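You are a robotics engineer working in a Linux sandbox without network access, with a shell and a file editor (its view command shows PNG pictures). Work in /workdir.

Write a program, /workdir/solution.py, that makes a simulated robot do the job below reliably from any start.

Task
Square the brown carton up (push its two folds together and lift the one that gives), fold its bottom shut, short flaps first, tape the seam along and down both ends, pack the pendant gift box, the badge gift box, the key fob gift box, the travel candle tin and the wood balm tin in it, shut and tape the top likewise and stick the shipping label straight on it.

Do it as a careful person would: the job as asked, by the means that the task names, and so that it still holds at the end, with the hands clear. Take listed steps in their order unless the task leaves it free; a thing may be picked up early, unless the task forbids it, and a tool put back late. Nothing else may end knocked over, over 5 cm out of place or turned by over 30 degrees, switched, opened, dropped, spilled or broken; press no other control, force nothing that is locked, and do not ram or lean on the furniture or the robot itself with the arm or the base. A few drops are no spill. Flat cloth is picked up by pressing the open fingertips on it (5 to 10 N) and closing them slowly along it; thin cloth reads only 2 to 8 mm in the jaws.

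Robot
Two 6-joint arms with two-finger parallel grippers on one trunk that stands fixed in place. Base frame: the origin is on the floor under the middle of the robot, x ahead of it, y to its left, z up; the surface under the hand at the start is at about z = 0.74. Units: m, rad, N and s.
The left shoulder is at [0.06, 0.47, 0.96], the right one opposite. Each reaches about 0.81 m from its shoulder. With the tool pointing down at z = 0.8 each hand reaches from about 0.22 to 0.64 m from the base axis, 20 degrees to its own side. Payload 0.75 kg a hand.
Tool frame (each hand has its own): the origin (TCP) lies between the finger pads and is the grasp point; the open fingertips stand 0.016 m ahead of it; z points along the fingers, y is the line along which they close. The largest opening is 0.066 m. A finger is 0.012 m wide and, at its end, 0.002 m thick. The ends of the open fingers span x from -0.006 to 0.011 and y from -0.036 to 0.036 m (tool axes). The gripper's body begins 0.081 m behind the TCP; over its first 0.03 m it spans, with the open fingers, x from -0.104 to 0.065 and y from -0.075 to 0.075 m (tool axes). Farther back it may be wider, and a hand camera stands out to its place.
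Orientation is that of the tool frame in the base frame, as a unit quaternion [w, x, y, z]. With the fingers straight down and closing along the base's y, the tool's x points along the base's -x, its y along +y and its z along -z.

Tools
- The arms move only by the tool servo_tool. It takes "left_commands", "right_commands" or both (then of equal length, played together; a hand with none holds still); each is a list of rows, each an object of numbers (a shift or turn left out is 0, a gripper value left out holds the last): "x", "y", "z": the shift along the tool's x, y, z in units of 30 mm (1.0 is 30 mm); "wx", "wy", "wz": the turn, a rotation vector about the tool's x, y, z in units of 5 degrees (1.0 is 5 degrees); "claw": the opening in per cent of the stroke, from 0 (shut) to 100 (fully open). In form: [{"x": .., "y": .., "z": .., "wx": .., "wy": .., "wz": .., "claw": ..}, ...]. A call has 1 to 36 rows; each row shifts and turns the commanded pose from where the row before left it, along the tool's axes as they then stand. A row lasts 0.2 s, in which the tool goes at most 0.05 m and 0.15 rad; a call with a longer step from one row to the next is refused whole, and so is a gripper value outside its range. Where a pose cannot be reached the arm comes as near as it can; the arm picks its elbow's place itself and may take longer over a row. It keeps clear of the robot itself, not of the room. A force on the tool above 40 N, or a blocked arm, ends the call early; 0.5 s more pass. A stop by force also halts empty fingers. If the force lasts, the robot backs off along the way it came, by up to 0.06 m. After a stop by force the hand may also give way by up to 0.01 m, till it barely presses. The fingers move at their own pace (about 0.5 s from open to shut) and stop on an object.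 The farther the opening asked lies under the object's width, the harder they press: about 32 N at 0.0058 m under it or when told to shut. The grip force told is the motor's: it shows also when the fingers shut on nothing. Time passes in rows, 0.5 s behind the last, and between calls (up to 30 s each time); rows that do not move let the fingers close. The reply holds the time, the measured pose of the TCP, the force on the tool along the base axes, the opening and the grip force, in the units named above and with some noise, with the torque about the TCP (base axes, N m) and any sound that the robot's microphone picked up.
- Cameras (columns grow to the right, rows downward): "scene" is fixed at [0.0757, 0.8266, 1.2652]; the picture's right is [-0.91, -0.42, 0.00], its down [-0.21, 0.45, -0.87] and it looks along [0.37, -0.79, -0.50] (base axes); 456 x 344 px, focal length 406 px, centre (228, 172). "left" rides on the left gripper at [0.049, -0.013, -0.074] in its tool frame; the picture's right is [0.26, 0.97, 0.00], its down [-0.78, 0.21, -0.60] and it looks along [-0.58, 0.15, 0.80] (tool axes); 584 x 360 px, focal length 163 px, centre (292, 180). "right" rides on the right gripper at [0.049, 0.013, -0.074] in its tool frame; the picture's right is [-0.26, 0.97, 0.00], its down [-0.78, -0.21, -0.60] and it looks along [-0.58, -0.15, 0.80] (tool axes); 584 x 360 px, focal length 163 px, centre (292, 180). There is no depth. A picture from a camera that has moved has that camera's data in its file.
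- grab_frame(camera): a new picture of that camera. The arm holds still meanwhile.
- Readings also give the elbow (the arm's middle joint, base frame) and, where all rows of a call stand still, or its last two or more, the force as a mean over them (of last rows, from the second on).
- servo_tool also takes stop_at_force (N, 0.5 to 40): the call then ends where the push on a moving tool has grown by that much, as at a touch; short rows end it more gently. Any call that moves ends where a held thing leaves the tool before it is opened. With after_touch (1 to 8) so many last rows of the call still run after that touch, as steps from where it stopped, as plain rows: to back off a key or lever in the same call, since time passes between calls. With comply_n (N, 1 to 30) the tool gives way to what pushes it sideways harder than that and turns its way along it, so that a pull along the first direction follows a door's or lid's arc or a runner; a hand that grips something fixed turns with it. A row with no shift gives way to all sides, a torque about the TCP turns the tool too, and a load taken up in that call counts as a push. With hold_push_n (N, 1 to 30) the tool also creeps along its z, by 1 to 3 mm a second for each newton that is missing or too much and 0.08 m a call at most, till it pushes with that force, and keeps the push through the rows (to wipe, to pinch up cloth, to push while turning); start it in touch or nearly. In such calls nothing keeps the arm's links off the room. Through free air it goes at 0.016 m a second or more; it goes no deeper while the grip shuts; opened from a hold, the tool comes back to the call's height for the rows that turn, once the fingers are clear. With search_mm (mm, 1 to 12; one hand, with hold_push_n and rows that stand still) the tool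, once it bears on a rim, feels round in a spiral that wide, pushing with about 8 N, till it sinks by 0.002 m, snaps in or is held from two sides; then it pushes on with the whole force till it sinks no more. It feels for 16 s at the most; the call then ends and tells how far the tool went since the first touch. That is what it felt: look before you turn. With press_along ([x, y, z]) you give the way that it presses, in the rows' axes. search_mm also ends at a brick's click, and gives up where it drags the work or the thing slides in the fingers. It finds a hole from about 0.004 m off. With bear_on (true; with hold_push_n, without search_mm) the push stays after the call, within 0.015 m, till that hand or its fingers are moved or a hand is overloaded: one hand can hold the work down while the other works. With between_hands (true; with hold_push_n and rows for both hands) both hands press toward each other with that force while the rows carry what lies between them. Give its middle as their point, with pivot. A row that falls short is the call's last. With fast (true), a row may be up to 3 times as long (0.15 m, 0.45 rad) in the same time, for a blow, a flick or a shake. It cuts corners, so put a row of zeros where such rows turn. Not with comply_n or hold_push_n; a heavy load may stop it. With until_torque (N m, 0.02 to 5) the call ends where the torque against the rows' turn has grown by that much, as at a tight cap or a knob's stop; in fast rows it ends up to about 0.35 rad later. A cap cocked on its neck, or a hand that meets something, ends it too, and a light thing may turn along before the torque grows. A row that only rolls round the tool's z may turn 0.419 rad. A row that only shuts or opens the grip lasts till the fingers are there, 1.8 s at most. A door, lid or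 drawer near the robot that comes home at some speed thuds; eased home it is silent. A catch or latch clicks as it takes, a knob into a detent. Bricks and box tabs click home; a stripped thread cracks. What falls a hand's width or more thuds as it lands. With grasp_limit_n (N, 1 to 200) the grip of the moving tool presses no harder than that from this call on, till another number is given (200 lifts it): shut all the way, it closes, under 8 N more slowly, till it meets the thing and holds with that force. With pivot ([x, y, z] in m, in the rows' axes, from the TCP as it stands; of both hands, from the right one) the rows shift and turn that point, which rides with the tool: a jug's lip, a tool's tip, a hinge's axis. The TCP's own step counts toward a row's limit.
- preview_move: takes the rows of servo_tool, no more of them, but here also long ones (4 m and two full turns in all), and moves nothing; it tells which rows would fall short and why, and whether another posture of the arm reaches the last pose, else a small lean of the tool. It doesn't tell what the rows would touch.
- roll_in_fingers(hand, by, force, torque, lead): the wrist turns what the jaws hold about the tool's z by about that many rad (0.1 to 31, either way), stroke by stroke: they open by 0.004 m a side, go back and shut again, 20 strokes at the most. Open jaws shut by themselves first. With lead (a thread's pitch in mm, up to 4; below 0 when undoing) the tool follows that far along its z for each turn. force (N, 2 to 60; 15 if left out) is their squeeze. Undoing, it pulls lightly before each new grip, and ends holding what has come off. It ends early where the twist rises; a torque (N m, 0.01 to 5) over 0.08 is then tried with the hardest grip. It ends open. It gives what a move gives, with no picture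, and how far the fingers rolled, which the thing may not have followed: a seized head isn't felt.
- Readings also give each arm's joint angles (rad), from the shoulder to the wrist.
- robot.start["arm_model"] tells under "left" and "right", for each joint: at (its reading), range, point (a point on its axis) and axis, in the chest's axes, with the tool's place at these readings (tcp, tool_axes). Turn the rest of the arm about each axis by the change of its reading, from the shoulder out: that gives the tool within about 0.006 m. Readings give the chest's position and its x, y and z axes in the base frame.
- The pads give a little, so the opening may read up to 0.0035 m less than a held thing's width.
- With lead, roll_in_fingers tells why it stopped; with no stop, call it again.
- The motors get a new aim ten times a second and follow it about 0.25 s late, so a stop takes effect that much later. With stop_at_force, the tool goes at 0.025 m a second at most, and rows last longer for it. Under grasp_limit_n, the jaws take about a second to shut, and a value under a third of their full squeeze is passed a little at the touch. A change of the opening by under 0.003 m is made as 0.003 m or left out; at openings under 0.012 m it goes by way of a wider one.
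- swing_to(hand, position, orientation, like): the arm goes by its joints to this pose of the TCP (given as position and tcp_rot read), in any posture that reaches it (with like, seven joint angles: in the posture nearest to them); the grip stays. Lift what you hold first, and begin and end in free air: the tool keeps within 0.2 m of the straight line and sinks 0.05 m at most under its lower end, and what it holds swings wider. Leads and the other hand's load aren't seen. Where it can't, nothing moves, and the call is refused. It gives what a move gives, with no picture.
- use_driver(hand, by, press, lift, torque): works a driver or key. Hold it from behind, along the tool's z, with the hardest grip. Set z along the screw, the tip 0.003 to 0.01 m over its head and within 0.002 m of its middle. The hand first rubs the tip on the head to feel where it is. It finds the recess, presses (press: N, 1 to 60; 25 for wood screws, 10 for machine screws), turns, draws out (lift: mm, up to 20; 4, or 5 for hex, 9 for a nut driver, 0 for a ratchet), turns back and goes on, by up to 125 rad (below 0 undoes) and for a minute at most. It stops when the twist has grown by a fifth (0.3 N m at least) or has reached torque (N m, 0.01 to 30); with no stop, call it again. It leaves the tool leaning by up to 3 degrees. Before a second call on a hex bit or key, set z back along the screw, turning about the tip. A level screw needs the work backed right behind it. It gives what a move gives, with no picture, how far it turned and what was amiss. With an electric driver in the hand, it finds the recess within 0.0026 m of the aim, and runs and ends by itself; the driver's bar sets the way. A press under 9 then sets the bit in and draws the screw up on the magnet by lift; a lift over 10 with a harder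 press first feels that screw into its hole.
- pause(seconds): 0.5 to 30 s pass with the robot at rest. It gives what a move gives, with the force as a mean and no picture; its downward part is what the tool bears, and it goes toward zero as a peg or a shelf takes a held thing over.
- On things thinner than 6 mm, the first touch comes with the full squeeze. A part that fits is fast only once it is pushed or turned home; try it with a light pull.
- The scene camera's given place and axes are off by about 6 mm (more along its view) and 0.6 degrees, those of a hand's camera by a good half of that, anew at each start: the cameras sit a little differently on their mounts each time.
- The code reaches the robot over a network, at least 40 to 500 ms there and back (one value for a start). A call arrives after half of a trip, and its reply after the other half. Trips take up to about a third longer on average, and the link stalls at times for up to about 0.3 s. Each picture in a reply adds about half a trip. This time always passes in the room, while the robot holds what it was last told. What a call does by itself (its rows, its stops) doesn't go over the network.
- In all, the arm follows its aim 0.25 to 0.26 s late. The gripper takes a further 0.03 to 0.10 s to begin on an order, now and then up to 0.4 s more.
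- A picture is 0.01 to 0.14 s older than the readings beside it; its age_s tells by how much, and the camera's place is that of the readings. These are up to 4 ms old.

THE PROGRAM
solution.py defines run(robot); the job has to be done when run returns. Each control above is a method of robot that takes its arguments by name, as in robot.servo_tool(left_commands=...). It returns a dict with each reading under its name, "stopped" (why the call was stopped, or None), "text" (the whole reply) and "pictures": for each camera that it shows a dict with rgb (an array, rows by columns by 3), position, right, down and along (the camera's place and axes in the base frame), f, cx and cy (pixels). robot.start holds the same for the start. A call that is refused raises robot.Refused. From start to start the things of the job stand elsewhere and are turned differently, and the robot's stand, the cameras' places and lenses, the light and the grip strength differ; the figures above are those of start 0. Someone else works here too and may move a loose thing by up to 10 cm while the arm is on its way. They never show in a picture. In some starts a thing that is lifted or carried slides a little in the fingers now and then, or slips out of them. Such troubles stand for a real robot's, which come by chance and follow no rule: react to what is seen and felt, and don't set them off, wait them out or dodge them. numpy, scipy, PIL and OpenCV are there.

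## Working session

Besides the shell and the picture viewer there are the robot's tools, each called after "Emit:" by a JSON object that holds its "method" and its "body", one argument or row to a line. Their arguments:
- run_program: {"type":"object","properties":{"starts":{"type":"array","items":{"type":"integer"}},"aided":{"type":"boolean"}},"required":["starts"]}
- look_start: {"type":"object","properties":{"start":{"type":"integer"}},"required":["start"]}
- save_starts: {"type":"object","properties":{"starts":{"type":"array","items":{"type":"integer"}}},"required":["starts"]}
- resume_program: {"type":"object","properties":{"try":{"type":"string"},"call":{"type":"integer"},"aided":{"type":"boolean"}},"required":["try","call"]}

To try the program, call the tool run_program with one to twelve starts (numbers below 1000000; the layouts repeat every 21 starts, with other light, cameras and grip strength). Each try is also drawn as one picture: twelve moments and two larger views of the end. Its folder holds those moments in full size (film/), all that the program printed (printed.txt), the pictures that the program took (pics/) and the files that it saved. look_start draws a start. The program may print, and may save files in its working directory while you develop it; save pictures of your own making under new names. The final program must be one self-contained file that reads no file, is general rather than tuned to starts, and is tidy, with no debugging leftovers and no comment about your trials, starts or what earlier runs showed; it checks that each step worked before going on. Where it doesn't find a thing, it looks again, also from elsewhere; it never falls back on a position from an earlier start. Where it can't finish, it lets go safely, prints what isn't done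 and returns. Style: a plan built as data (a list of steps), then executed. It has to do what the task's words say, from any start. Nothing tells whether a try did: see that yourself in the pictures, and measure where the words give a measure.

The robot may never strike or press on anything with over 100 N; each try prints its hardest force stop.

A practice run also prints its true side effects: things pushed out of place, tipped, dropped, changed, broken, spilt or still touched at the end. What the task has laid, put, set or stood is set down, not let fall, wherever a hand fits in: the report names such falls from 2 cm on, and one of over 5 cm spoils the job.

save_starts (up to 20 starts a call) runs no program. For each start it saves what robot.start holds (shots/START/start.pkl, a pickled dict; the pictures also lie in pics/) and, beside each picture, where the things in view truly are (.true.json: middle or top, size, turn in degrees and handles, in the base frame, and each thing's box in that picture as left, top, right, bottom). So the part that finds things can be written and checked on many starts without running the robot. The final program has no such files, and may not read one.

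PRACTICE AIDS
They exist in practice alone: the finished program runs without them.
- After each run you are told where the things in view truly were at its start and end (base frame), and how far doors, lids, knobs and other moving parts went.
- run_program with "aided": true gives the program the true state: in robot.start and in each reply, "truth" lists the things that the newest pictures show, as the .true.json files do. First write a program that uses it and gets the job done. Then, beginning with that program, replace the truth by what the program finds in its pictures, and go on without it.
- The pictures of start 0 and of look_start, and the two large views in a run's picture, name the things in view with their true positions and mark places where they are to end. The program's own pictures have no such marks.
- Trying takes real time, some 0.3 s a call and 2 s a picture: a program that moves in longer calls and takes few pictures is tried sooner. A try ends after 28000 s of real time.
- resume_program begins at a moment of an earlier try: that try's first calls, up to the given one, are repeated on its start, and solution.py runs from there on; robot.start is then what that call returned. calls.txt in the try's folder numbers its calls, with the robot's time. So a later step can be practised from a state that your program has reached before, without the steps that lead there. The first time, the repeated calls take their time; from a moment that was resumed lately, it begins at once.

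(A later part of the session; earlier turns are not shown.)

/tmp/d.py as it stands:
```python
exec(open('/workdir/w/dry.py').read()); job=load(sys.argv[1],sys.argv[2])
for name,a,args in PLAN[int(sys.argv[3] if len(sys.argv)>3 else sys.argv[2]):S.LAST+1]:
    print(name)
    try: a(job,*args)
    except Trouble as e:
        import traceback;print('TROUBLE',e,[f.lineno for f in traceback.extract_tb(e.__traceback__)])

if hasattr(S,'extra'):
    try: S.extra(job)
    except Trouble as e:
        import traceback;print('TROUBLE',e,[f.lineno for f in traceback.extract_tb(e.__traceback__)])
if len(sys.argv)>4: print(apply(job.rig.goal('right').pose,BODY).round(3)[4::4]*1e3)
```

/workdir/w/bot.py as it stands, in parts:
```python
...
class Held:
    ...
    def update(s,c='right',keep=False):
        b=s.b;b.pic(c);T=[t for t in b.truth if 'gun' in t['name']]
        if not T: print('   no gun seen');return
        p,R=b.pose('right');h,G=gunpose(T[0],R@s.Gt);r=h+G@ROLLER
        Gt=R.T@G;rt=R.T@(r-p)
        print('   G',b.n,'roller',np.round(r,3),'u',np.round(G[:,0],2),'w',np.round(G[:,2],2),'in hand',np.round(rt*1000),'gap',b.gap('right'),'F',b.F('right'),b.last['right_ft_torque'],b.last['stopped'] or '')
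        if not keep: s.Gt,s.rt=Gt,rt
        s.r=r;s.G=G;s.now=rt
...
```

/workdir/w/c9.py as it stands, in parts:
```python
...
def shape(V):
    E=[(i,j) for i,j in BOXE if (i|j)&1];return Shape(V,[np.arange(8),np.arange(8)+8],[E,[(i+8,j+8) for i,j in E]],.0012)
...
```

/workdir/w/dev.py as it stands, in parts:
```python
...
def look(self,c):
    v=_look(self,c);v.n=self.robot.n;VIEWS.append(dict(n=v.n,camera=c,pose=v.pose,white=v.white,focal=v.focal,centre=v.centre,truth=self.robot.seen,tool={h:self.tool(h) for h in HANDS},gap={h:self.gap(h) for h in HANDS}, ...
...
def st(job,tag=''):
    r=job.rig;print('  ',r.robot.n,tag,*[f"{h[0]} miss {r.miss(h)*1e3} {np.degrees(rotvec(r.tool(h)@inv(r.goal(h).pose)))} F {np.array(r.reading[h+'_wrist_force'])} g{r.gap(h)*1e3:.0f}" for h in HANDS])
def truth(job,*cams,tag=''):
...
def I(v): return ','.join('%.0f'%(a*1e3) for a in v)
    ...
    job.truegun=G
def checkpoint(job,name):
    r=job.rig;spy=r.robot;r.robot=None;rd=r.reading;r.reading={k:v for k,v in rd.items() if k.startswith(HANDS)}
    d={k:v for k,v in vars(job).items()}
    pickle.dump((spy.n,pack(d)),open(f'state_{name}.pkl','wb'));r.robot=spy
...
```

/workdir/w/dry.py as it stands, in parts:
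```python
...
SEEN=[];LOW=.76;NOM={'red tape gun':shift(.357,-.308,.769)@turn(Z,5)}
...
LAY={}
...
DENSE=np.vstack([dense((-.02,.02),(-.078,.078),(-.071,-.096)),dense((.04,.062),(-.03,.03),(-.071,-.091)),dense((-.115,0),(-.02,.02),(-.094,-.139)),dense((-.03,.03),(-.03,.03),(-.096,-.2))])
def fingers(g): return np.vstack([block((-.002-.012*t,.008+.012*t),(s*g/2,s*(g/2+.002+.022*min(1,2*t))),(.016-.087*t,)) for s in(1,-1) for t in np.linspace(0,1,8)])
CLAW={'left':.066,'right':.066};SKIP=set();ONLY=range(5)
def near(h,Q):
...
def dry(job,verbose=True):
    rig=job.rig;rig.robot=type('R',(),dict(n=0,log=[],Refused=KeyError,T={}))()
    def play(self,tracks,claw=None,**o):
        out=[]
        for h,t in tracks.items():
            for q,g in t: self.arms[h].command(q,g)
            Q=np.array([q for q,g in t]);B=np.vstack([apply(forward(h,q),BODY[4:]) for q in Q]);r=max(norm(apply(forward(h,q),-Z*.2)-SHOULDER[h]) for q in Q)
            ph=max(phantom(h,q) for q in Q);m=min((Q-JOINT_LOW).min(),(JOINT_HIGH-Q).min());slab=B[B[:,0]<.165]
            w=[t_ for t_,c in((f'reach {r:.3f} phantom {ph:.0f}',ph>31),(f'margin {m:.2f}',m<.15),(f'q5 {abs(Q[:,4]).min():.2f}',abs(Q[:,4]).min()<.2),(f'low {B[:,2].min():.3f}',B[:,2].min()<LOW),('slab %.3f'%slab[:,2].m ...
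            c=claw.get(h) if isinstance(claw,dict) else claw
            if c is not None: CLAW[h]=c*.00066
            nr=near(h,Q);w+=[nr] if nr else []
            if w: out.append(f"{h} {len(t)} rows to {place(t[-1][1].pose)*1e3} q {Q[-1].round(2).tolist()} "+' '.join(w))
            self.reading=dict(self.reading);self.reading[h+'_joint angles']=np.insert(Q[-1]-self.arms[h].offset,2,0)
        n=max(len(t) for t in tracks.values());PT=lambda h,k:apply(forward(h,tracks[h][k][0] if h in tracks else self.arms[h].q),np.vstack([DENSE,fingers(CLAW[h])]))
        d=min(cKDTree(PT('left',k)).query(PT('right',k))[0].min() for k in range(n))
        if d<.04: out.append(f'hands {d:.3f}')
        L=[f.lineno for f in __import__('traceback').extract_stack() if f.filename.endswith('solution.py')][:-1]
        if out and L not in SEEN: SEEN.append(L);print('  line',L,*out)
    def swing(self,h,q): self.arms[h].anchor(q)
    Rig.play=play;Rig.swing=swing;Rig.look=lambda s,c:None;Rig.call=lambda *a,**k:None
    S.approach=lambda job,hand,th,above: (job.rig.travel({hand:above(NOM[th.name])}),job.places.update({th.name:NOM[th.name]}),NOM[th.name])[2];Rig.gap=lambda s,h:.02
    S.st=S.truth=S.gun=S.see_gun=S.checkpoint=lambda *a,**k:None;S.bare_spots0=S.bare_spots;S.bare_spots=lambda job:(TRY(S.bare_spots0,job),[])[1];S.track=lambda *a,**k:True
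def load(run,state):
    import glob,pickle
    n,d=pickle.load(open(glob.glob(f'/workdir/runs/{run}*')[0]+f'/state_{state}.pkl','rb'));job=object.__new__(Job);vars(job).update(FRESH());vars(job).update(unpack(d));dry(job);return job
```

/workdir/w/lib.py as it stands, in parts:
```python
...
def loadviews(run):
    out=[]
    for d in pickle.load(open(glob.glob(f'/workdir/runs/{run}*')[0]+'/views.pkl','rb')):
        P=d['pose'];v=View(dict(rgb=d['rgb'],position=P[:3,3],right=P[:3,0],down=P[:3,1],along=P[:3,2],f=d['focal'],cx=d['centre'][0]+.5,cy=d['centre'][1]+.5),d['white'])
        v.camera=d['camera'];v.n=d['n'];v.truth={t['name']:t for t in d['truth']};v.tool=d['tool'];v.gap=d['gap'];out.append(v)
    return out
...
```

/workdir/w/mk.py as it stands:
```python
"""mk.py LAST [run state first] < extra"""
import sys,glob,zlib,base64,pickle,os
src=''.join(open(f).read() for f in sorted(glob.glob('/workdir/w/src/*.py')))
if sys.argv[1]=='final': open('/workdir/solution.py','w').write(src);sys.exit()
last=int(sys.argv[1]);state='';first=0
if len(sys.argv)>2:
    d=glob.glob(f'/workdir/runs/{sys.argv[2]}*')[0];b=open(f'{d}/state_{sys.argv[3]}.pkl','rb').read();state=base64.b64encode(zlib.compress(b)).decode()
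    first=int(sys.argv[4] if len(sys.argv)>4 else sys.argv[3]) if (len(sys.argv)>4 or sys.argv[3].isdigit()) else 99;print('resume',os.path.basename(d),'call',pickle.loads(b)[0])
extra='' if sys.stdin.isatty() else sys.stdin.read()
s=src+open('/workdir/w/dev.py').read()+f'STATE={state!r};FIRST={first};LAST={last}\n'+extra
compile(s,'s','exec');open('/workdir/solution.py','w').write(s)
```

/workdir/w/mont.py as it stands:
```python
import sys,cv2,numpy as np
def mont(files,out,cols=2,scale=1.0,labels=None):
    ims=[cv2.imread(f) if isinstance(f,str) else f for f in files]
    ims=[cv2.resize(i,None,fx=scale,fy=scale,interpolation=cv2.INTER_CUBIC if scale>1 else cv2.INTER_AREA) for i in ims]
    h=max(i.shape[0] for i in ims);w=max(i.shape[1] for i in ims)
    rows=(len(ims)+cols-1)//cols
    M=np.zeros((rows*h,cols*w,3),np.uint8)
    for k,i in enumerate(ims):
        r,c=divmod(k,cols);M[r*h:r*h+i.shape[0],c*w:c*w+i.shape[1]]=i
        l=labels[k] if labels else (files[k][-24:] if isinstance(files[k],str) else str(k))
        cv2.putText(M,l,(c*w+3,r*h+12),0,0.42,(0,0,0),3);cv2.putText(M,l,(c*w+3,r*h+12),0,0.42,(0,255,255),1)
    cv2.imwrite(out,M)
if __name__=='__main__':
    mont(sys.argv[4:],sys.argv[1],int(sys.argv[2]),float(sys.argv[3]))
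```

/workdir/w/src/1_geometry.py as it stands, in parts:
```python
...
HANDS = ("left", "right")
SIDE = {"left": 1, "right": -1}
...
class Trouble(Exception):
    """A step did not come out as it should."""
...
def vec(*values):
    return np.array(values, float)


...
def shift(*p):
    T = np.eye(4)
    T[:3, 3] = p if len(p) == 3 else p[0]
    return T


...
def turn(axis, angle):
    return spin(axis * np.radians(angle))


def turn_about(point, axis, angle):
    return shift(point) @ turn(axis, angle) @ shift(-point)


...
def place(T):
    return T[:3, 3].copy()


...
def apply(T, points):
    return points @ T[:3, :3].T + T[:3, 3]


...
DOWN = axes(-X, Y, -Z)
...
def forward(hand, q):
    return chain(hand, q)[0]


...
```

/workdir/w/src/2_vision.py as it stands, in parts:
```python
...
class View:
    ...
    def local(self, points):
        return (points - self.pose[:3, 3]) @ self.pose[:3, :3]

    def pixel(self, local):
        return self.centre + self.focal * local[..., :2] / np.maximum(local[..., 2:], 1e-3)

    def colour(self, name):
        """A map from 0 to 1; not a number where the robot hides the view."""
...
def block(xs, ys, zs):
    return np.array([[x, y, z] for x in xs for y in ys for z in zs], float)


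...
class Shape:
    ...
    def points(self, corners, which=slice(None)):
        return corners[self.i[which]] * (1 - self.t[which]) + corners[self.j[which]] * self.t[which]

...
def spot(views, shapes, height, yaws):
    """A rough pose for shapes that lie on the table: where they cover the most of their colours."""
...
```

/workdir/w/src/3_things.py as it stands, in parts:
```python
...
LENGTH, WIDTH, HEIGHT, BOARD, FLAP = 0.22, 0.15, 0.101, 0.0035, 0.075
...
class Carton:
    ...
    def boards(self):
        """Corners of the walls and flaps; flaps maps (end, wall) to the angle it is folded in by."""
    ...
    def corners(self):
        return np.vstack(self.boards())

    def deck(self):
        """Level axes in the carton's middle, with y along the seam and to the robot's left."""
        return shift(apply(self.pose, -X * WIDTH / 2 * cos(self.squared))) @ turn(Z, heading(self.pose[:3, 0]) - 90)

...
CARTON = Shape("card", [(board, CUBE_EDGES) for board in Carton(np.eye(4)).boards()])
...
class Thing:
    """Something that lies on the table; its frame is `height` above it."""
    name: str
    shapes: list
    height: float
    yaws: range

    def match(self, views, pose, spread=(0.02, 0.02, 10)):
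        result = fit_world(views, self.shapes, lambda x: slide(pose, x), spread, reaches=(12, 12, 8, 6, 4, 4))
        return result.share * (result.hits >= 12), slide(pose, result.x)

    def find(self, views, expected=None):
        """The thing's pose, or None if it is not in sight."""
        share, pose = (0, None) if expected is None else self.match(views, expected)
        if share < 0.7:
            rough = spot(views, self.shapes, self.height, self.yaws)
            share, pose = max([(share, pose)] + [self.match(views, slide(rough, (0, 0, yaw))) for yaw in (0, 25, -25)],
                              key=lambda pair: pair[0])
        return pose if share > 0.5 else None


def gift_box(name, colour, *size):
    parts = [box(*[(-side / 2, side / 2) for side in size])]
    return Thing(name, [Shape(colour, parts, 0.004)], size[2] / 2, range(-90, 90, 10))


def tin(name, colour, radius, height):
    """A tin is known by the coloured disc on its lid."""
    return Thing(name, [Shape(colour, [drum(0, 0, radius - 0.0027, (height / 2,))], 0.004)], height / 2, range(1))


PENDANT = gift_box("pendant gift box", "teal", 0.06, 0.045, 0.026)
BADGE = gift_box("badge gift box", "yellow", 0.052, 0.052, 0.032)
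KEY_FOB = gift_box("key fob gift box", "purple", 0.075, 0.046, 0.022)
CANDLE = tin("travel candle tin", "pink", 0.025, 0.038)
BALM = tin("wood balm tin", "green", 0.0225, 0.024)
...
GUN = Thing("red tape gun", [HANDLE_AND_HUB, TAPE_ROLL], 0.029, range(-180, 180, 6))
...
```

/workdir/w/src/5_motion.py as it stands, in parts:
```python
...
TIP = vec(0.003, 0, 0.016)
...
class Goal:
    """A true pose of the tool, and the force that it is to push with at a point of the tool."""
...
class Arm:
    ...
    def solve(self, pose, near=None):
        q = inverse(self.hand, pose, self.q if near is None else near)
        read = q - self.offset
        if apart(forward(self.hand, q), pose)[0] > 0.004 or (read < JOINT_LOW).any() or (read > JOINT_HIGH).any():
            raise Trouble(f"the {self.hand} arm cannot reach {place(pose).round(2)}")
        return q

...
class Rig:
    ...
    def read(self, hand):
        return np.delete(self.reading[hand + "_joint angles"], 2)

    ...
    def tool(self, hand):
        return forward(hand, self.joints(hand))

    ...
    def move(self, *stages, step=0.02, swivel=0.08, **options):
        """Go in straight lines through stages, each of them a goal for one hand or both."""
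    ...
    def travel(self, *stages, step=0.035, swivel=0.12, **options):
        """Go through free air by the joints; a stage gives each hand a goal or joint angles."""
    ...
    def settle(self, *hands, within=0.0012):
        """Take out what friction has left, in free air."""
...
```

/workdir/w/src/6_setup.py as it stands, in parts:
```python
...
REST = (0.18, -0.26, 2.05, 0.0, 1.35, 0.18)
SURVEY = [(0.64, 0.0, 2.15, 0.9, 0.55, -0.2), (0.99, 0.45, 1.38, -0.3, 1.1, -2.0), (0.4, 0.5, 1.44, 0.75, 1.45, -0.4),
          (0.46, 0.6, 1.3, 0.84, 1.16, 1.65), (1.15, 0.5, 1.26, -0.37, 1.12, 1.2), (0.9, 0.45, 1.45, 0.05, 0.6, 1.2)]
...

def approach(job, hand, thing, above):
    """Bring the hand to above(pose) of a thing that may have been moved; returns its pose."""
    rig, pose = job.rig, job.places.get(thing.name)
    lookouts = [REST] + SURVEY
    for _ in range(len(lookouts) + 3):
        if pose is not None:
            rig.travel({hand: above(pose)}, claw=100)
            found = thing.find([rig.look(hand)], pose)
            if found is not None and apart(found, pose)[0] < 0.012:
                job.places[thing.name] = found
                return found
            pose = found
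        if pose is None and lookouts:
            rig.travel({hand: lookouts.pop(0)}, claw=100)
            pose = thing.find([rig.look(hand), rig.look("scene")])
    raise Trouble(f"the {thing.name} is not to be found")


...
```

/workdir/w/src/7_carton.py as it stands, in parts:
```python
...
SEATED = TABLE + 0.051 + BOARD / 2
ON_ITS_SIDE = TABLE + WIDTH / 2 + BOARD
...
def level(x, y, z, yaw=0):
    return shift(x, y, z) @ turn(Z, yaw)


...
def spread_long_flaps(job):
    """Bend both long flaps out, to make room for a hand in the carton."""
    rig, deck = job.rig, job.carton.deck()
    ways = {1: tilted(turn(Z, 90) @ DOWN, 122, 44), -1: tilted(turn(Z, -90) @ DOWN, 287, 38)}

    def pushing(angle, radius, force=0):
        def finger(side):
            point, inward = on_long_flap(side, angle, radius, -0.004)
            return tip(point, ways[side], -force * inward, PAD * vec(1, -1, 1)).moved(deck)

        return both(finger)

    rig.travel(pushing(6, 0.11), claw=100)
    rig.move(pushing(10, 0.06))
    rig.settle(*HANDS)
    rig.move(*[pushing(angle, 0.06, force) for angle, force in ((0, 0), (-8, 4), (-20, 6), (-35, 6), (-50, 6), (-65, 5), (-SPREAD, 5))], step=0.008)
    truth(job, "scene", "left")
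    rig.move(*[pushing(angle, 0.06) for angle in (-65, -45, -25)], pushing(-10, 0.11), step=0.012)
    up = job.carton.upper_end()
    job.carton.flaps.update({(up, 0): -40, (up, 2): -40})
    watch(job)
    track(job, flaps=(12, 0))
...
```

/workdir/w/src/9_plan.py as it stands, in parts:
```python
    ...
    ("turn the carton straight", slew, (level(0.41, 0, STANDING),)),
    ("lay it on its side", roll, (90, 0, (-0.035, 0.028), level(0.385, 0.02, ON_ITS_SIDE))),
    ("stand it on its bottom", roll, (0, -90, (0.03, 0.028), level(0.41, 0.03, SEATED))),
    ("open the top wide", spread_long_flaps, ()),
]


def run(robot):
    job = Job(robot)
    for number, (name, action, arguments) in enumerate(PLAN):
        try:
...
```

```bash
cd /workdir; python3 - <<'EOF'
s=open('w/src/3_things.py').read()
s=s.replace('''    height: float
    yaws: range

''','''    height: float
    yaws: range
    width: float = 0
    symmetry: int = 360

    def outline(self, pose):
        return np.vstack([shape.points(apply(pose, shape.corners)) for shape in self.shapes])

''')
s=s.replace("size[2] / 2, range(-90, 90, 10))","size[2] / 2, range(-90, 90, 10), size[1], 90 if size[0] == size[1] else 180)")
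s=s.replace("0.004)], height / 2, range(1))","0.004)], height / 2, range(1), 2 * radius, 20)")
open('w/src/3_things.py','w').write(s)
s=open('w/src/9_plan.py').read()
s=s.replace("level(0.41, 0.03, SEATED)","level(0.36, 0.045, SEATED)")
s=s.replace('''spread_long_flaps, ()),
''','''spread_long_flaps, ()),
    ("pack the pendant gift box", pack, (PENDANT, level(0.036, 0, FLOOR))),
    ("pack the badge gift box", pack, (BADGE, level(-0.036, 0, FLOOR, 180))),
    ("pack the key fob gift box", pack, (KEY_FOB, level(-0.028, 0, FLOOR + 2 * BADGE.height, 180))),
    ("pack the travel candle tin", pack, (CANDLE, level(0.04, 0, FLOOR + 2 * PENDANT.height))),
    ("pack the wood balm tin", pack, (BALM, level(-0.024, 0.003, FLOOR + 2 * (BADGE.height + KEY_FOB.height), 90))),
''')
open('w/src/9_plan.py','w').write(s)
open('w/src/8a_packing.py','w').write('''

# ---------------------------------------------------------------- packing

FLOOR = BOARD / 2 - 0.046
GOODS = (PENDANT, BADGE, KEY_FOB, CANDLE, BALM)
# The hand in the frame of a thing's foot. It leans toward its camera, and so fits into the carton.
PINCH = shift(0.013 * Z) @ DOWN @ turn(Y, -20) @ shift(-TIP[0], 0, -0.008)
HAND_HULL = np.vstack([block((-0.002, 0.008), (-0.033, 0.033), (0.016,)), block((-0.007, 0.014), (-0.04, 0.04), (0,)),
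                       block((-0.01, 0.018), (-0.05, 0.05), (-0.02, -0.045)), block((-0.02, 0.02), (-0.078, 0.078), (-0.075,)),
                       block((0.062,), (-0.03, 0, 0.03), (-0.071, -0.091)), block((0.03,), (0,), (-0.12, -0.15))])


def best_pinch(job, hand, thing, pose):
    """The frame of the thing's foot, turned so that hand and arm have the most room."""
    others = [other.outline(job.places[other.name]) for other in GOODS + (GUN,)
              if other is not thing and job.places.get(other.name) is not None]
    others = np.vstack(others + [CARTON.points(job.carton.corners())])

    def room(foot):
        try:
            joints = [job.rig.arms[hand].solve(shift(0, 0, lift) @ foot @ PINCH, REST) for lift in (0, 0.08)]
        except Trouble:
            return -1
        gap = norm(apply(foot @ PINCH, HAND_HULL)[:, None] - others, axis=2).min()
        ease = min(min(q[4] / 0.4, (q[2] - 0.6) / 0.4) for q in joints)
        return min(gap / 0.025, ease, 1) - 0.03 * abs(joints[0][5])

    return max((pose @ shift(0, 0, -thing.height) @ turn(Z, yaw) for yaw in range(0, 360, thing.symmetry)), key=room)


def holds(rig, hand, thing):
    return abs(rig.gap(hand) - thing.width + 0.001) < 0.005


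def pick(job, thing):
    """Take a thing from the table; returns the hand that has it."""
    rig = job.rig
    for _ in range(4):
        pose = locate(job, thing)
        hand = "left" if pose[1, 3] > 0 else "right"
        pose = approach(job, hand, thing, lambda pose: Goal(shift(0.08 * Z) @ best_pinch(job, hand, thing, pose) @ PINCH))
        grip = best_pinch(job, hand, thing, pose) @ PINCH
        rig.travel({hand: Goal(shift(0.045 * Z) @ grip)}, claw=min(100, (thing.width + 0.016) / 0.00066))
        rig.settle(hand)
        rig.move({hand: Goal(grip)}, step=0.01)
        rig.settle(hand)
        st(job); truth(job, hand); item(job, thing, hand)
        rig.grip(hand, 0, limit=10)
        if holds(rig, hand, thing):
            rig.move({hand: Goal(shift(0.03 * Z) @ grip)}, step=0.008)
            rig.move({hand: Goal(shift(0.19 * Z) @ grip)})
            if holds(rig, hand, thing):
                return hand
        rig.grip(hand, 100)
        rig.move({hand: Goal(shift(0.12 * Z) @ grip)})
    raise Trouble(f"the hand gets no hold on the {thing.name}")


def pack(job, thing, berth):
    """Set a thing down with its foot at `berth` in the carton's level frame."""
    rig = job.rig
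    hand, foot = pick(job, thing), job.carton.deck() @ berth
    goal = foot @ PINCH

    def at_height(z, lean=0):
        pose = shift(0, 0, z - goal[2, 3]) @ goal
        return {hand: Goal(turn_about(place(pose), X, -SIDE[hand] * lean) @ pose)}

    rig.travel(at_height(0.97, 25))
    rig.move(at_height(0.885))
    rig.settle(hand)
    st(job); truth(job, hand); item(job, thing, hand)
    rig.move({hand: Goal(shift(0.012 * Z) @ goal)}, step=0.012)
    rig.settle(hand)
    rig.move({hand: Goal(shift(-0.002 * Z) @ goal)}, step=0.004)
    st(job); truth(job, hand); item(job, thing, hand)
    rig.grip(hand, min(100, (thing.width + 0.012) / 0.00066))
    rig.move(at_height(0.885), step=0.012)
    print(thing.match([rig.look(hand)], foot @ shift(0, 0, thing.height))[0]); truth(job); item(job, thing, hand)
    rig.move(at_height(0.97, 25))
    rig.travel({hand: REST}, claw=100)
    job.places[thing.name] = None
''')
s=open('w/src/6_setup.py').read()
s=s.replace('''def approach(job''','''def locate(job, thing):
    """Where a thing lies: as last seen, or else as seen now from one place after another."""
    rig = job.rig
    for lookout in [REST] + SURVEY:
        for hand in HANDS:
            if job.places.get(thing.name) is not None:
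                return job.places[thing.name]
            rig.travel({hand: lookout}, claw=100)
            job.places[thing.name] = thing.find([rig.look(hand), rig.look("scene")])
            rig.travel({hand: REST})
    raise Trouble(f"the {thing.name} is not to be found")


def approach(job''')
open('w/src/6_setup.py','w').write(s)
s=open('w/dev.py').read()
s=s.replace("def checkpoint(",'''def item(job,thing,hand):
    t=job.rig.robot.T.get(thing.name)
    if not t or t['n']<job.rig.robot.n: print('     not seen');return
    c=np.array(t['centre']);tool=job.rig.tool(hand)
    print('     I',thing.name[:8],'at',I(c),'yaw',t['yaw'],'tilt',t['tilt'],'in carton',I(apply(inv(Carton(job.true,90).deck()),c)) if hasattr(job,'true') else '','in hand',I(apply(PINCH@inv(tool),c)-Z*thing.height))
def checkpoint(''')
open('w/dev.py','w').write(s)
s=open('w/dry.py').read()
s=s.replace("S.st=S.truth=","S.item=S.st=S.truth=")
s=s.replace("    S.approach=lambda","    NOM.update({k:T for k,(T,h) in LAY[ONLY[-1]].items() if k.endswith(('box','tin'))});job.places.update(NOM);S.holds=lambda *a:True;Thing.match=lambda s,v,p,*a:(1,p)\n    S.approach=lambda")
s=s.replace("CLAW={'left':.066,'right':.066};SKIP=set();ONLY=range(5)","""import os
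CLAW={'left':.066,'right':.066};SKIP=set(os.environ.get('SKIP','').split());ONLY=[int(c) for c in os.environ.get('ONLY','01234')]
def boardgap(job,h,Q):
    P=np.vstack([apply(forward(h,q),DENSE) for q in Q]);m=1
    for B in job.carton.boards():
        E=np.array([B[4]-B[0],B[2]-B[0],B[1]-B[0]]);L=norm(E,axis=1);d=abs((P-B.mean(0))@(E/L[:,None]).T)-L/2;m=min(m,(norm(np.maximum(d,0),axis=1)+np.minimum(d.max(1),0)).min())
    return m""")
s=s.replace("w+=[nr] if nr else []","w+=[nr] if nr else []\n            if os.environ.get('BOARD') and boardgap(job,h,Q)<.016: w.append('board %.0f'%(boardgap(job,h,Q)*1e3))")
s=s.replace("if out and L not in SEEN","if out and (L not in SEEN or os.environ.get('BOARD'))")
open('w/dry.py','w').write(s)
EOF
python3 w/mk.py 15 075 9 </dev/null; ONLY=4 BOARD=1 python3 /tmp/d.py 075 9 | cut -c1-250
```

```text
resume 075_start14 call 305
stand it on its bottom
  line [1034] left 7 rows to [420.4 161.5 846.5] q [0.29, 0.81, 1.92, 1.83, 1.46, -1.18] key f@4:8 right 7 rows to [ 418.7 -122.   846.5] q [0.39, 0.83, 1.88, 1.94, 1.41, -1.17] gun r@4:7
  line [1038] left 9 rows to [332.  172.1 840.2] q [0.35, 0.64, 2.29, 1.89, 1.34, -2.94] margin 0.12
  line [1039] left 4 rows to [332.  172.1 826.2] q [0.35, 0.69, 2.27, 1.89, 1.36, -2.97] margin 0.08
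  line [1040] left 14 rows to [332.  186.1 828.2] q [0.31, 0.68, 2.29, 1.85, 1.37, -2.98] margin 0.08
  line [1041] left 7 rows to [332.  217.1 938.2] q [0.2, 0.26, 2.39, 1.67, 1.34, -2.65] margin 0.10
open the top wide
  line [1127] left 14 rows to [519.3  62.1 880. ] q [0.64, 0.61, 1.47, 0.68, 0.41, 1.67] board -1 right 14 rows to [195.9  32.3 874.9] q [1.15, 0.42, 1.77, 0.84, 0.58, 2.09] board -2
  line [1129] left 11 rows to [476.   62.1 974.7] q [0.7, 0.37, 1.53, 0.43, 0.53, 1.98] board -1 right 11 rows to [239.1  32.3 969.6] q [1.06, 0.34, 1.56, 0.63, 0.86, 2.3] board 1
pack the pendant gift box
  line [1412, 1395] left 5 rows to [310.  294.9 761.5] q [0.41, 0.32, 2.42, 0.95, 0.38, -1.97] penda@4:8
  line [1412, 1398, 762] left 1 rows to [310.  294.9 761.5] q [0.41, 0.32, 2.42, 0.95, 0.38, -1.97] penda@4:-11
  line [1412, 1400] left 4 rows to [310.  294.9 791.5] q [0.41, 0.21, 2.42, 0.76, 0.46, -1.77] penda@4:-11
  line [1423] left 9 rows to [396.1  46.1 782. ] q [1.01, 0.76, 1.39, -0.4, 0.84, 1.26] board 13
  line [1425] left 4 rows to [396.1  46.1 768. ] q [1.01, 0.79, 1.39, -0.41, 0.81, 1.27] board 4
  line [1427, 762] left 1 rows to [396.1  46.1 768. ] q [1.01, 0.79, 1.39, -0.41, 0.81, 1.27] board 4
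  line [1428] left 10 rows to [396.1  46.1 885. ] q [1.01, 0.6, 1.31, -0.34, 1.06, 1.15] board 12
1
pack the badge gift box
  line [1412, 1391] left 28 rows to [314.9 390.  841.5] q [0.26, 0.21, 2.14, 0.06, 1.14, -3.02] margin 0.04
  line [1412, 1393] left 2 rows to [314.9 390.  806.5] q [0.26, 0.3, 2.16, 0.06, 1.02, -3.03] margin 0.03
  line [1412, 1395] left 5 rows to [314.9 390.  761.5] q [0.26, 0.43, 2.17, 0.07, 0.89, -3.04] margin 0.02 badge@4:7
  line [1412, 1398, 762] left 1 rows to [314.9 390.  761.5] q [0.26, 0.43, 2.17, 0.07, 0.89, -3.04] margin 0.02 badge@4:-15
  line [1412, 1400] left 4 rows to [314.9 390.  791.5] q [0.26, 0.35, 2.17, 0.07, 0.98, -3.03] margin 0.02 badge@4:-15
  line [1412, 1401] left 9 rows to [314.9 390.  951.5] q [0.26, -0.0, 1.99, 0.05, 1.5, -3.0] margin 0.03
  line [1419] left 11 rows to [323.9  46.1 970. ] q [0.8, 0.45, 1.33, 0.57, 1.34, -2.54] margin 0.10
  line [1423] left 9 rows to [323.9  46.1 782. ] q [0.91, 0.88, 1.15, 0.28, 1.34, -2.33] board 13
  line [1425] left 4 rows to [323.9  46.1 768. ] q [0.91, 0.91, 1.15, 0.28, 1.31, -2.34] board 4
  line [1427, 762] left 1 rows to [323.9  46.1 768. ] q [0.91, 0.91, 1.15, 0.28, 1.31, -2.34] board 4
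  line [1428] left 10 rows to [323.9  46.1 885. ] q [0.91, 0.74, 1.06, 0.27, 1.56, -2.27] board 12
1
pack the key fob gift box
  line [1412, 1395] left 5 rows to [395.  299.9 761.5] q [0.29, 0.47, 2.09, 0.64, 0.59, -1.87] key f@4:8
  line [1412, 1398, 762] left 1 rows to [395.  299.9 761.5] q [0.29, 0.47, 2.09, 0.64, 0.59, -1.87] key f@4:-7
  line [1412, 1400] left 4 rows to [395.  299.9 791.5] q [0.29, 0.39, 2.09, 0.57, 0.66, -1.79] key f@4:-11
1
pack the travel candle tin
  line [1412, 1395] left 5 rows to [405.  399.9 761.5] q [0.02, 0.41, 2.22, 0.74, 0.5, -1.85] badge@4:7 trave@4:2
  line [1412, 1398, 762] left 1 rows to [405.  399.9 761.5] q [0.02, 0.41, 2.22, 0.74, 0.5, -1.85] trave@4:-19
  line [1412, 1400] left 4 rows to [405.  399.9 791.5] q [0.02, 0.32, 2.22, 0.63, 0.57, -1.74] trave@4:-19
1
pack the wood balm tin
  line [1412, 1395] right 5 rows to [ 435.  -389.9  761.5] q [0.04, 0.47, 2.1, 0.67, 0.54, -1.75] wood @4:3
  line [1412, 1398, 762] right 1 rows to [ 435.  -389.9  761.5] q [0.04, 0.47, 2.1, 0.67, 0.54, -1.75] wood @4:-9
  line [1412, 1400] right 4 rows to [ 435.  -389.9  791.5] q [0.04, 0.38, 2.1, 0.59, 0.61, -1.65] wood @4:-11
  line [1423] right 5 rows to [336.   49.2 836. ] q [1.02, 0.76, 1.19, 0.23, 0.9, -0.67] board 12
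  line [1425] right 4 rows to [336.   49.2 822. ] q [1.02, 0.78, 1.2, 0.24, 0.87, -0.68] board 3
  line [1427, 762] right 1 rows to [336.   49.2 822. ] q [1.02, 0.78, 1.2, 0.24, 0.87, -0.68] board 3
  line [1428] right 6 rows to [336.   49.2 885. ] q [1.02, 0.7, 1.14, 0.21, 1.02, -0.63] board 10
1
```

```bash
cd /workdir; python3 - <<'EOF'
def rep(f,*pairs):
    s=open(f).read()
    for a,b in zip(pairs[::2],pairs[1::2]):
        assert a in s,(f,a)
        s=s.replace(a,b)
    open(f,'w').write(s)
import inspect
open('/workdir/w/rep.py','w').write('''import glob
def rep(f,*pairs):
    f=glob.glob(f'/workdir/w/src/{f}*')[0] if '.' not in f else '/workdir/w/'+f
    s=open(f).read()
    for a,b in zip(pairs[::2],pairs[1::2]):
        assert a in s,(f,a)
        s=s.replace(a,b)
    open(f,'w').write(s)
def between(f,a,b,new):
    f=glob.glob(f'/workdir/w/src/{f}*')[0];s=open(f).read();i=s.index(a);j=s.index(b,i) if b else len(s)
    open(f,'w').write(s[:i]+new+s[j:])
''')
rep('w/src/8a_packing.py',"turn(Y, -20)","turn(Y, -22)","(q[2] - 0.6) / 0.4)","(q[2] - 0.6) / 0.4, (2.9 - abs(q[5])) / 0.4)","thing.width + 0.012","thing.width + 0.01")
rep('w/src/9_plan.py',"level(-0.024, 0.003","level(-0.019, 0.004","level(0.385, 0.02, ON_ITS_SIDE)","level(0.37, 0.02, ON_ITS_SIDE)","(0, -90, (0.03, 0.028)","(9, -81, (0.026, 0.034)")
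rep('w/src/7_carton.py',"DOWN, 122, 44)","DOWN, 124, 36)","DOWN, 287, 38)","DOWN, 289, 33)")
EOF
python3 w/mk.py 10 075 9 </dev/null;  python3 /tmp/d.py 074 8 | cut -c1-250;  python3 w/mk.py 15 075 9 </dev/null; for n in 0 1 2 3 4; do echo == $n; SKIP="box tin" ONLY=$n python3 /tmp/d.py 075 9 | cut -c1-200 | grep line; done
```

```text
resume 075_start14 call 305
lay it on its side
  line [1034] right 7 rows to [ 448.  -146.3  900.5] q [0.3, 0.65, 1.79, 1.64, 1.31, 0.71] gun r@0:4
  line [1036] right 5 rows to [ 446.9 -132.4  900.5] q [0.34, 0.66, 1.77, 1.66, 1.28, 0.71] gun r@0:4
  line [1040] left 13 rows to [338.  161.8 846.5] q [0.37, 0.74, 2.23, 1.94, 1.51, -1.41] key f@0:7 penda@1:6
stand it on its bottom
open the top wide
resume 075_start14 call 305
== 0
  line [1420] left 6 rows to [332.2  46.1 885. ] q [0.88, 0.78, 0.99, 0.29, 1.62, -2.28] reach 0.559 phantom 32
  line [1423] left 6 rows to [332.2  46.1 814. ] q [0.88, 0.87, 1.07, 0.3, 1.46, -2.33] reach 0.557 phantom 31
  line [1428] left 8 rows to [332.2  46.1 885. ] q [0.88, 0.78, 0.99, 0.29, 1.62, -2.28] reach 0.559 phantom 32
== 1
  line [1412, 1395] left 5 rows to [428.  289.2 761.5] q [0.29, 0.52, 2.0, 0.69, 0.58, -1.75] shipp@1:5 feede@1:0
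  line [1412, 1398, 762] left 1 rows to [428.  289.2 761.5] q [0.29, 0.52, 2.0, 0.69, 0.58, -1.75] shipp@1:5 feede@1:5
  line [1412, 1400] left 4 rows to [428.  289.2 791.5] q [0.29, 0.44, 2.0, 0.62, 0.64, -1.67] shipp@1:5
  line [1420] left 6 rows to [332.2  46.1 885. ] q [0.88, 0.78, 0.99, 0.29, 1.62, -2.28] reach 0.559 phantom 32
  line [1423] left 6 rows to [332.2  46.1 814. ] q [0.88, 0.87, 1.07, 0.3, 1.46, -2.33] reach 0.557 phantom 31
  line [1428] left 8 rows to [332.2  46.1 885. ] q [0.88, 0.78, 0.99, 0.29, 1.62, -2.28] reach 0.559 phantom 32
== 2
  line [1420] left 6 rows to [332.2  46.1 885. ] q [0.88, 0.78, 0.99, 0.29, 1.62, -2.28] reach 0.559 phantom 32
  line [1423] left 6 rows to [332.2  46.1 814. ] q [0.88, 0.87, 1.07, 0.3, 1.46, -2.33] reach 0.557 phantom 31
  line [1428] left 8 rows to [332.2  46.1 885. ] q [0.88, 0.78, 0.99, 0.29, 1.62, -2.28] reach 0.559 phantom 32
== 3
  line [1034] left 7 rows to [420.9 161.6 847.6] q [0.29, 0.8, 1.94, 1.86, 1.45, -1.03] shipp@3:3
  line [1036] left 5 rows to [420.9 147.6 847.6] q [0.33, 0.81, 1.92, 1.89, 1.43, -1.03] shipp@3:3
  line [1412, 1393] left 2 rows to [441.  336.2 806.5] q [0.15, 0.45, 1.91, 0.52, 0.85, -1.92] shipp@3:5
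  line [1412, 1395] left 5 rows to [441.  336.2 761.5] q [0.15, 0.56, 1.91, 0.58, 0.75, -2.01] shipp@3:1 feede@3:0
  line [1412, 1398, 762] left 1 rows to [441.  336.2 761.5] q [0.15, 0.56, 1.91, 0.58, 0.75, -2.01] shipp@3:6 feede@3:5
  line [1420] left 6 rows to [332.2  46.1 885. ] q [0.88, 0.78, 0.99, 0.29, 1.62, -2.28] reach 0.559 phantom 32
  line [1423] left 6 rows to [332.2  46.1 814. ] q [0.88, 0.87, 1.07, 0.3, 1.46, -2.33] reach 0.557 phantom 31
  line [1428] left 8 rows to [332.2  46.1 885. ] q [0.88, 0.78, 0.99, 0.29, 1.62, -2.28] reach 0.559 phantom 32
== 4
  line [1034] left 7 rows to [420.9 161.6 847.6] q [0.29, 0.8, 1.94, 1.86, 1.45, -1.03] shipp@4:1 feede@4:-4
  line [1036] left 5 rows to [420.9 147.6 847.6] q [0.33, 0.81, 1.92, 1.89, 1.43, -1.03] shipp@4:3 feede@4:-4
  line [1420] left 6 rows to [332.2  46.1 885. ] q [0.88, 0.78, 0.99, 0.29, 1.62, -2.28] reach 0.559 phantom 32
  line [1423] left 6 rows to [332.2  46.1 814. ] q [0.88, 0.87, 1.07, 0.3, 1.46, -2.33] reach 0.557 phantom 31
  line [1428] left 8 rows to [332.2  46.1 885. ] q [0.88, 0.78, 0.99, 0.29, 1.62, -2.28] reach 0.559 phantom 32
```

```bash
cd /workdir; sed -i 's/thing.width + 0.016/thing.width + 0.014/' w/src/8a_packing.py; python3 w/mk.py 15 074 8 </dev/null
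```

```text
resume 074_start14 call 290
```

Emit:
{"method": "resume_program", "body": {
  "try": "074_start14",
  "call": 290,
  "aided": true
}}

```text
start 14: the program ran to its end; ended at 815 s after 156 calls; force stops 0; side effects: none; picture: runs/078_start14/film.png
truly, at the start (base frame, m): brown carton middle [0.425, 0.105, 0.742], turned -90.0 degrees; pendant gift box middle [0.31, 0.295, 0.753], turned -86.0 degrees; brown carton inside top [0.38, 0.105, 0.818], turned -90.0 degrees; badge gift box middle [0.315, 0.39, 0.756], turned -96.0 degrees; key fob gift box middle [0.395, 0.3, 0.751], turned -93.0 degrees; travel candle tin middle [0.405, 0.4, 0.759], turned -90.0 degrees; wood balm tin middle [0.435, -0.39, 0.752], turned -90.0 degrees; shipping label middle [0.54, 0.34, 0.815], turned -90.0 degrees; brown carton back bottom flap middle [0.336, -0.045, 0.751], turned to 0.0 degrees (shut 90.0, open 0.0); brown carton right bottom flap middle [0.34, -0.08, 0.744], turned to -0.0 degrees (shut 90.0, open 0.0); brown carton front bottom flap middle [0.336, 0.105, 0.742], turned to 0.0 degrees (shut 90.0, open 0.0); brown carton back wall middle [0.425, -0.045, 0.751], turned to 178.0 degrees (shut 90.0, open 0.0); brown carton left bottom flap middle [0.34, 0.14, 0.748], turned to 0.0 degrees (shut 90.0, open 0.0); brown carton left wall middle [0.425, 0.14, 0.748], turned to 2.0 degrees (shut 90.0, open 0.0); brown carton back top flap middle [0.514, -0.045, 0.751], turned to 0.0 degrees (shut 90.0, open 0.0); label feeder middle [0.566, 0.34, 0.777], turned -90.0 degrees
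truly, at the end (base frame, m): brown carton middle [0.438, 0.046, 0.792], turned -91.0 degrees; pendant gift box middle [0.395, 0.045, 0.757], turned -1.0 degrees; brown carton inside top [0.361, 0.047, 0.748], turned -91.0 degrees; badge gift box middle [0.326, 0.045, 0.76], turned 179.0 degrees; key fob gift box middle [0.395, 0.3, 0.751], turned -93.0 degrees; travel candle tin middle [0.405, 0.4, 0.759], turned -90.0 degrees; wood balm tin middle [0.435, -0.39, 0.752], turned -90.0 degrees; shipping label middle [0.54, 0.34, 0.815], turned -90.0 degrees; brown carton left top flap middle [0.363, 0.156, 0.877], turned to 0.0 degrees (shut 90.0, open 0.0); red tape gun middle [0.458, -0.281, 0.769], turned 14.0 degrees; brown carton left wall middle [0.363, 0.156, 0.792], turned to 87.5 degrees (shut 90.0, open 0.0); label feeder middle [0.566, 0.34, 0.777], turned -90.0 degrees; brown carton right top flap middle [0.359, -0.068, 0.877], turned to -0.0 degrees (shut 90.0, open 0.0); brown carton left bottom flap middle [0.364, 0.118, 0.747], turned to 92.3 degrees (shut 90.0, open 0.0); brown carton back top flap middle [0.259, 0.043, 0.872], turned to -41.7 degrees (shut 90.0, open 0.0); brown carton right wall middle [0.358, -0.068, 0.792], turned to 87.5 degrees (shut 90.0, open 0.0)
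truly, parts that move: brown carton back bottom flap turns from 90 (shut) to 0 (open) degrees: 0 at the start, 0 to 90.4 on the way, 90.3 at the end; brown carton right bottom flap turns from 90 (shut) to 0 (open) degrees: -0 at the start, -0 to 95.2 on the way, 92 at the end; brown carton front bottom flap turns from 90 (shut) to 0 (open) degrees: 0 at the start, 0 to 90.3 on the way, 90.2 at the end; brown carton back wall turns from 90 (shut) to 0 (open) degrees: 178 at the start, 92.5 to 178 on the way, 92.5 at the end; brown carton left bottom flap turns from 90 (shut) to 0 (open) degrees: 0 at the start, 0 to 95.6 on the way, 92.3 at the end; brown carton left wall turns from 90 (shut) to 0 (open) degrees: 2 at the start, 2 to 87.5 on the way, 87.5 at the end; brown carton back top flap turns from 90 (shut) to 0 (open) degrees: 0 at the start, -79.5 to 1.5 on the way, -41.7 at the end; brown carton right wall turns from 90 (shut) to 0 (open) degrees: 87.4 at the start, 87.4 to 87.5 on the way, 87.5 at the end
49  c [361.   44.5 792.1] yaw -0.3 est-true [-1.6  0.7  0.7] -0.3 sq 87.3 wall 87.5 fb 90 bt -42 ft -42
     I pendant  at 395,44,878 yaw -1.0 tilt 0 in carton 34,-0,86 in hand -1,-1,1
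   351  l miss [-0.2  2.  -0.7] [0.4 0.1 0.3] F [0.  1.9 2. ] g44 r miss [-3.  -2.   1.8] [-0.  -0.3  0.1] F [1.8 1.5 0.4] g66
   >> 352  c [361.   44.5 792.5] yaw -0.3 est-true [-1.6  0.7  0.3] -0.3 sq 87.3 wall 87.5 rb 92 lb 92 bb 90 fb 90 ft -42
     I pendant  at 395,45,760 yaw -1.0 tilt 0 in carton 34,1,-32 in hand -0,-2,1
0.8297872340425532
   >> 355  c [360.9  44.3 792.3] yaw -0.4 est-true [-1.5  0.9  0.4] -0.2 sq 87.3 wall 87.5 rb 92 lb 92 bb 90 fb 90 bt -42 ft -42
     I pendant  at 395,45,757 yaw -1.0 tilt 0 in carton 34,1,-35 in hand -0,-0,-117
[11] pack the pendant gift box: done, call 357, t 635.6
   >> 357  c [361.   44.5 792.1] yaw -0.3 est-true [-1.6  0.7  0.7] -0.3 sq 87.3 wall 87.5 fb 90 bt -42 ft -42
   371  l miss [-0.9 -0.1 -0.3] [-0.1  0.3  0. ] F [ 1.8 -0.4 -4.1] g66 r miss [-2.6 -2.7  3. ] [ 0.1 -0.4  0. ] F [ 1.3  0.6 -0.1] g66
   >> 372  c [361.1  44.8 792.1] yaw -0.6 est-true [-1.7  0.4  0.7] 0.1 sq 87.3 wall 87.5 lb 92 bt -42 ft -42
     I badge gi at 315,390,756 yaw -96.0 tilt 0 in carton -50,345,-36 in hand -1,3,0
   377  l miss [-0.3  0.2  0.6] [ 0.3  0.1 -0.1] F [-6.6  8.4 -1.3] g51 r miss [-2.4 -3.   2.9] [-0.  -0.5  0. ] F [ 0.   0.2 -0.5] g66
   >> 378  c [360.7  44.  792.1] yaw -0.3 est-true [-1.3  1.2  0.7] -0.2 sq 87.3 wall 87.5 bb 90 bt -42 ft -42
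     I badge gi at 326,45,882 yaw 179.0 tilt 0 in carton -35,1,90 in hand -3,1,2
   383  l miss [1.  1.5 2.7] [ 0.1 -0.2 -0. ] F [-0.5  1.9  2.4] g51 r miss [-2.4 -3.   2.9] [-0.  -0.5  0. ] F [0.8 0.6 1.1] g66
   >> 384  c [360.7  44.  792.5] yaw -0.3 est-true [-1.3  1.2  0.3] -0.2 sq 87.3 wall 87.5 rb 92 lb 92 bb 90 fb 90 bt -42
     I badge gi at 327,45,767 yaw 179.0 tilt 1 in carton -34,1,-25 in hand -3,2,2
1.0
   >> 387  c [360.9  44.3 792.3] yaw -0.4 est-true [-1.5  0.9  0.4] -0.2 sq 87.3 wall 87.5 rb 92 lb 92 bb 90 fb 90 bt -42 ft -42
     I badge gi at 326,45,760 yaw 179.0 tilt 0 in carton -35,1,-32 in hand 0,2,-121
[12] pack the badge gift box: done, call 389, t 690.4
   >> 389  c [360.7  44.  792.1] yaw -0.3 est-true [-1.3  1.2  0.7] -0.2 sq 87.3 wall 87.5 bb 90 bt -42 ft -42
FAILED at call 445 Trouble the key fob gift box is not to be found ['pack:1412', 'pick:1389', 'locate:889']
   >> 446  c [361.   44.5 792.1] yaw -0.8 est-true [-1.5  0.7  0.7] 0.2 sq 87.3 wall 87.5 lb 92 bt -42
```

```bash
cd /workdir; cat > /tmp/t.py <<'EOF'
exec(open('/workdir/w/lib.py').read())
V=loadviews('078');V=[v for v in V if v.n>389][:8]
print([(v.n,v.camera) for v in V])
ims=[]
for v in V[:2]:
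    t=v.truth.get('key fob gift box')
    if not t: continue
    p=v.pixel(v.local(vec(*t['centre'])+Z*.011)).astype(int);x,y=p
    print(v.camera,p,'u',v.u[y-2:y+3,x-3:x+4].round(2),'v',v.v[y-2:y+3,x-3:x+4].round(2),'b',v.bright[y-2:y+3,x-3:x+4].round(2),sep='\n')
    ims+= [cv2.resize(v.rgb[y-30:y+30,x-40:x+40,::-1],None,fx=5,fy=5),cv2.resize(np.dstack([(np.nan_to_num(v.colour('purple'),nan=.3)*255).astype(np.uint8)]*3)[y-30:y+30,x-40:x+40],None,fx=5,fy=5)]
    print(KEY_FOB.match([v],shift(vec(*t['centre']))@turn(Z,t['yaw'])))
print(spot(V[:2],KEY_FOB.shapes,KEY_FOB.height,KEY_FOB.yaws))
mont(ims,'/workdir/w/a.png',2,1.0,['']*len(ims))
EOF
python3 /tmp/t.py
```

```text
[(391, 'left'), (392, 'scene'), (395, 'right'), (396, 'scene'), (399, 'left'), (400, 'scene'), (403, 'right'), (404, 'scene')]
left
[217 115]
u
[[-0.   -0.04 -0.06 -0.05 -0.05 -0.06 -0.06]
 [ 0.04 -0.   -0.02 -0.01  0.   -0.   -0.01]
 [ 0.09  0.06  0.06  0.07  0.11  0.1   0.1 ]
 [ 0.08  0.08  0.1   0.13  0.17  0.19  0.22]
 [ 0.08  0.07  0.08  0.09  0.11  0.14  0.18]]
v
[[-0.25 -0.2  -0.17 -0.17 -0.17 -0.17 -0.17]
 [-0.3  -0.25 -0.23 -0.23 -0.25 -0.25 -0.26]
 [-0.38 -0.34 -0.33 -0.36 -0.41 -0.43 -0.44]
 [-0.4  -0.39 -0.41 -0.46 -0.53 -0.58 -0.61]
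 [-0.42 -0.4  -0.41 -0.43 -0.47 -0.51 -0.57]]
b
[[1.3  1.48 1.53 1.5  1.47 1.5  1.52]
 [1.09 1.3  1.38 1.31 1.24 1.28 1.31]
 [0.98 1.05 1.09 1.02 0.95 0.98 1.02]
 [1.11 1.07 1.01 0.94 0.9  0.89 0.9 ]
 [1.16 1.17 1.13 1.12 1.09 1.04 0.99]]
(0.8309859154929577, array([[-0.04,  1.  ,  0.  ,  0.4 ],
       [-1.  , -0.04,  0.  ,  0.3 ],
       [ 0.  ,  0.  ,  1.  ,  0.75],
       [ 0.  ,  0.  ,  0.  ,  1.  ]]))
scene
[178 160]
u
[[0.18 0.17 0.17 0.17 0.17 0.17 0.17]
 [0.17 0.18 0.18 0.18 0.18 0.17 0.17]
 [0.13 0.17 0.19 0.18 0.18 0.18 0.16]
 [0.11 0.17 0.21 0.2  0.19 0.18 0.17]
 [0.13 0.13 0.17 0.16 0.17 0.18 0.17]]
v
[[0.25 0.26 0.26 0.23 0.22 0.21 0.21]
 [0.23 0.28 0.26 0.22 0.2  0.2  0.21]
 [0.13 0.26 0.28 0.23 0.2  0.2  0.2 ]
 [0.1  0.23 0.34 0.27 0.23 0.22 0.21]
 [0.14 0.15 0.2  0.18 0.19 0.25 0.24]]
b
[[0.42 0.41 0.41 0.42 0.42 0.42 0.42]
 [0.45 0.4  0.39 0.4  0.4  0.4  0.4 ]
 [0.56 0.41 0.36 0.38 0.39 0.39 0.39]
 [0.65 0.44 0.35 0.37 0.4  0.4  0.4 ]
 [0.59 0.55 0.47 0.49 0.48 0.42 0.42]]
(0.0, array([[-0.04,  1.  ,  0.  ,  0.39],
       [-1.  , -0.04,  0.  ,  0.3 ],
       [ 0.  ,  0.  ,  1.  ,  0.75],
       [ 0.  ,  0.  ,  0.  ,  1.  ]]))
[[ 0.17 -0.98  0.    0.39]
 [ 0.98  0.17  0.    0.3 ]
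 [ 0.    0.    1.    0.75]
 [ 0.    0.    0.    1.  ]]
```

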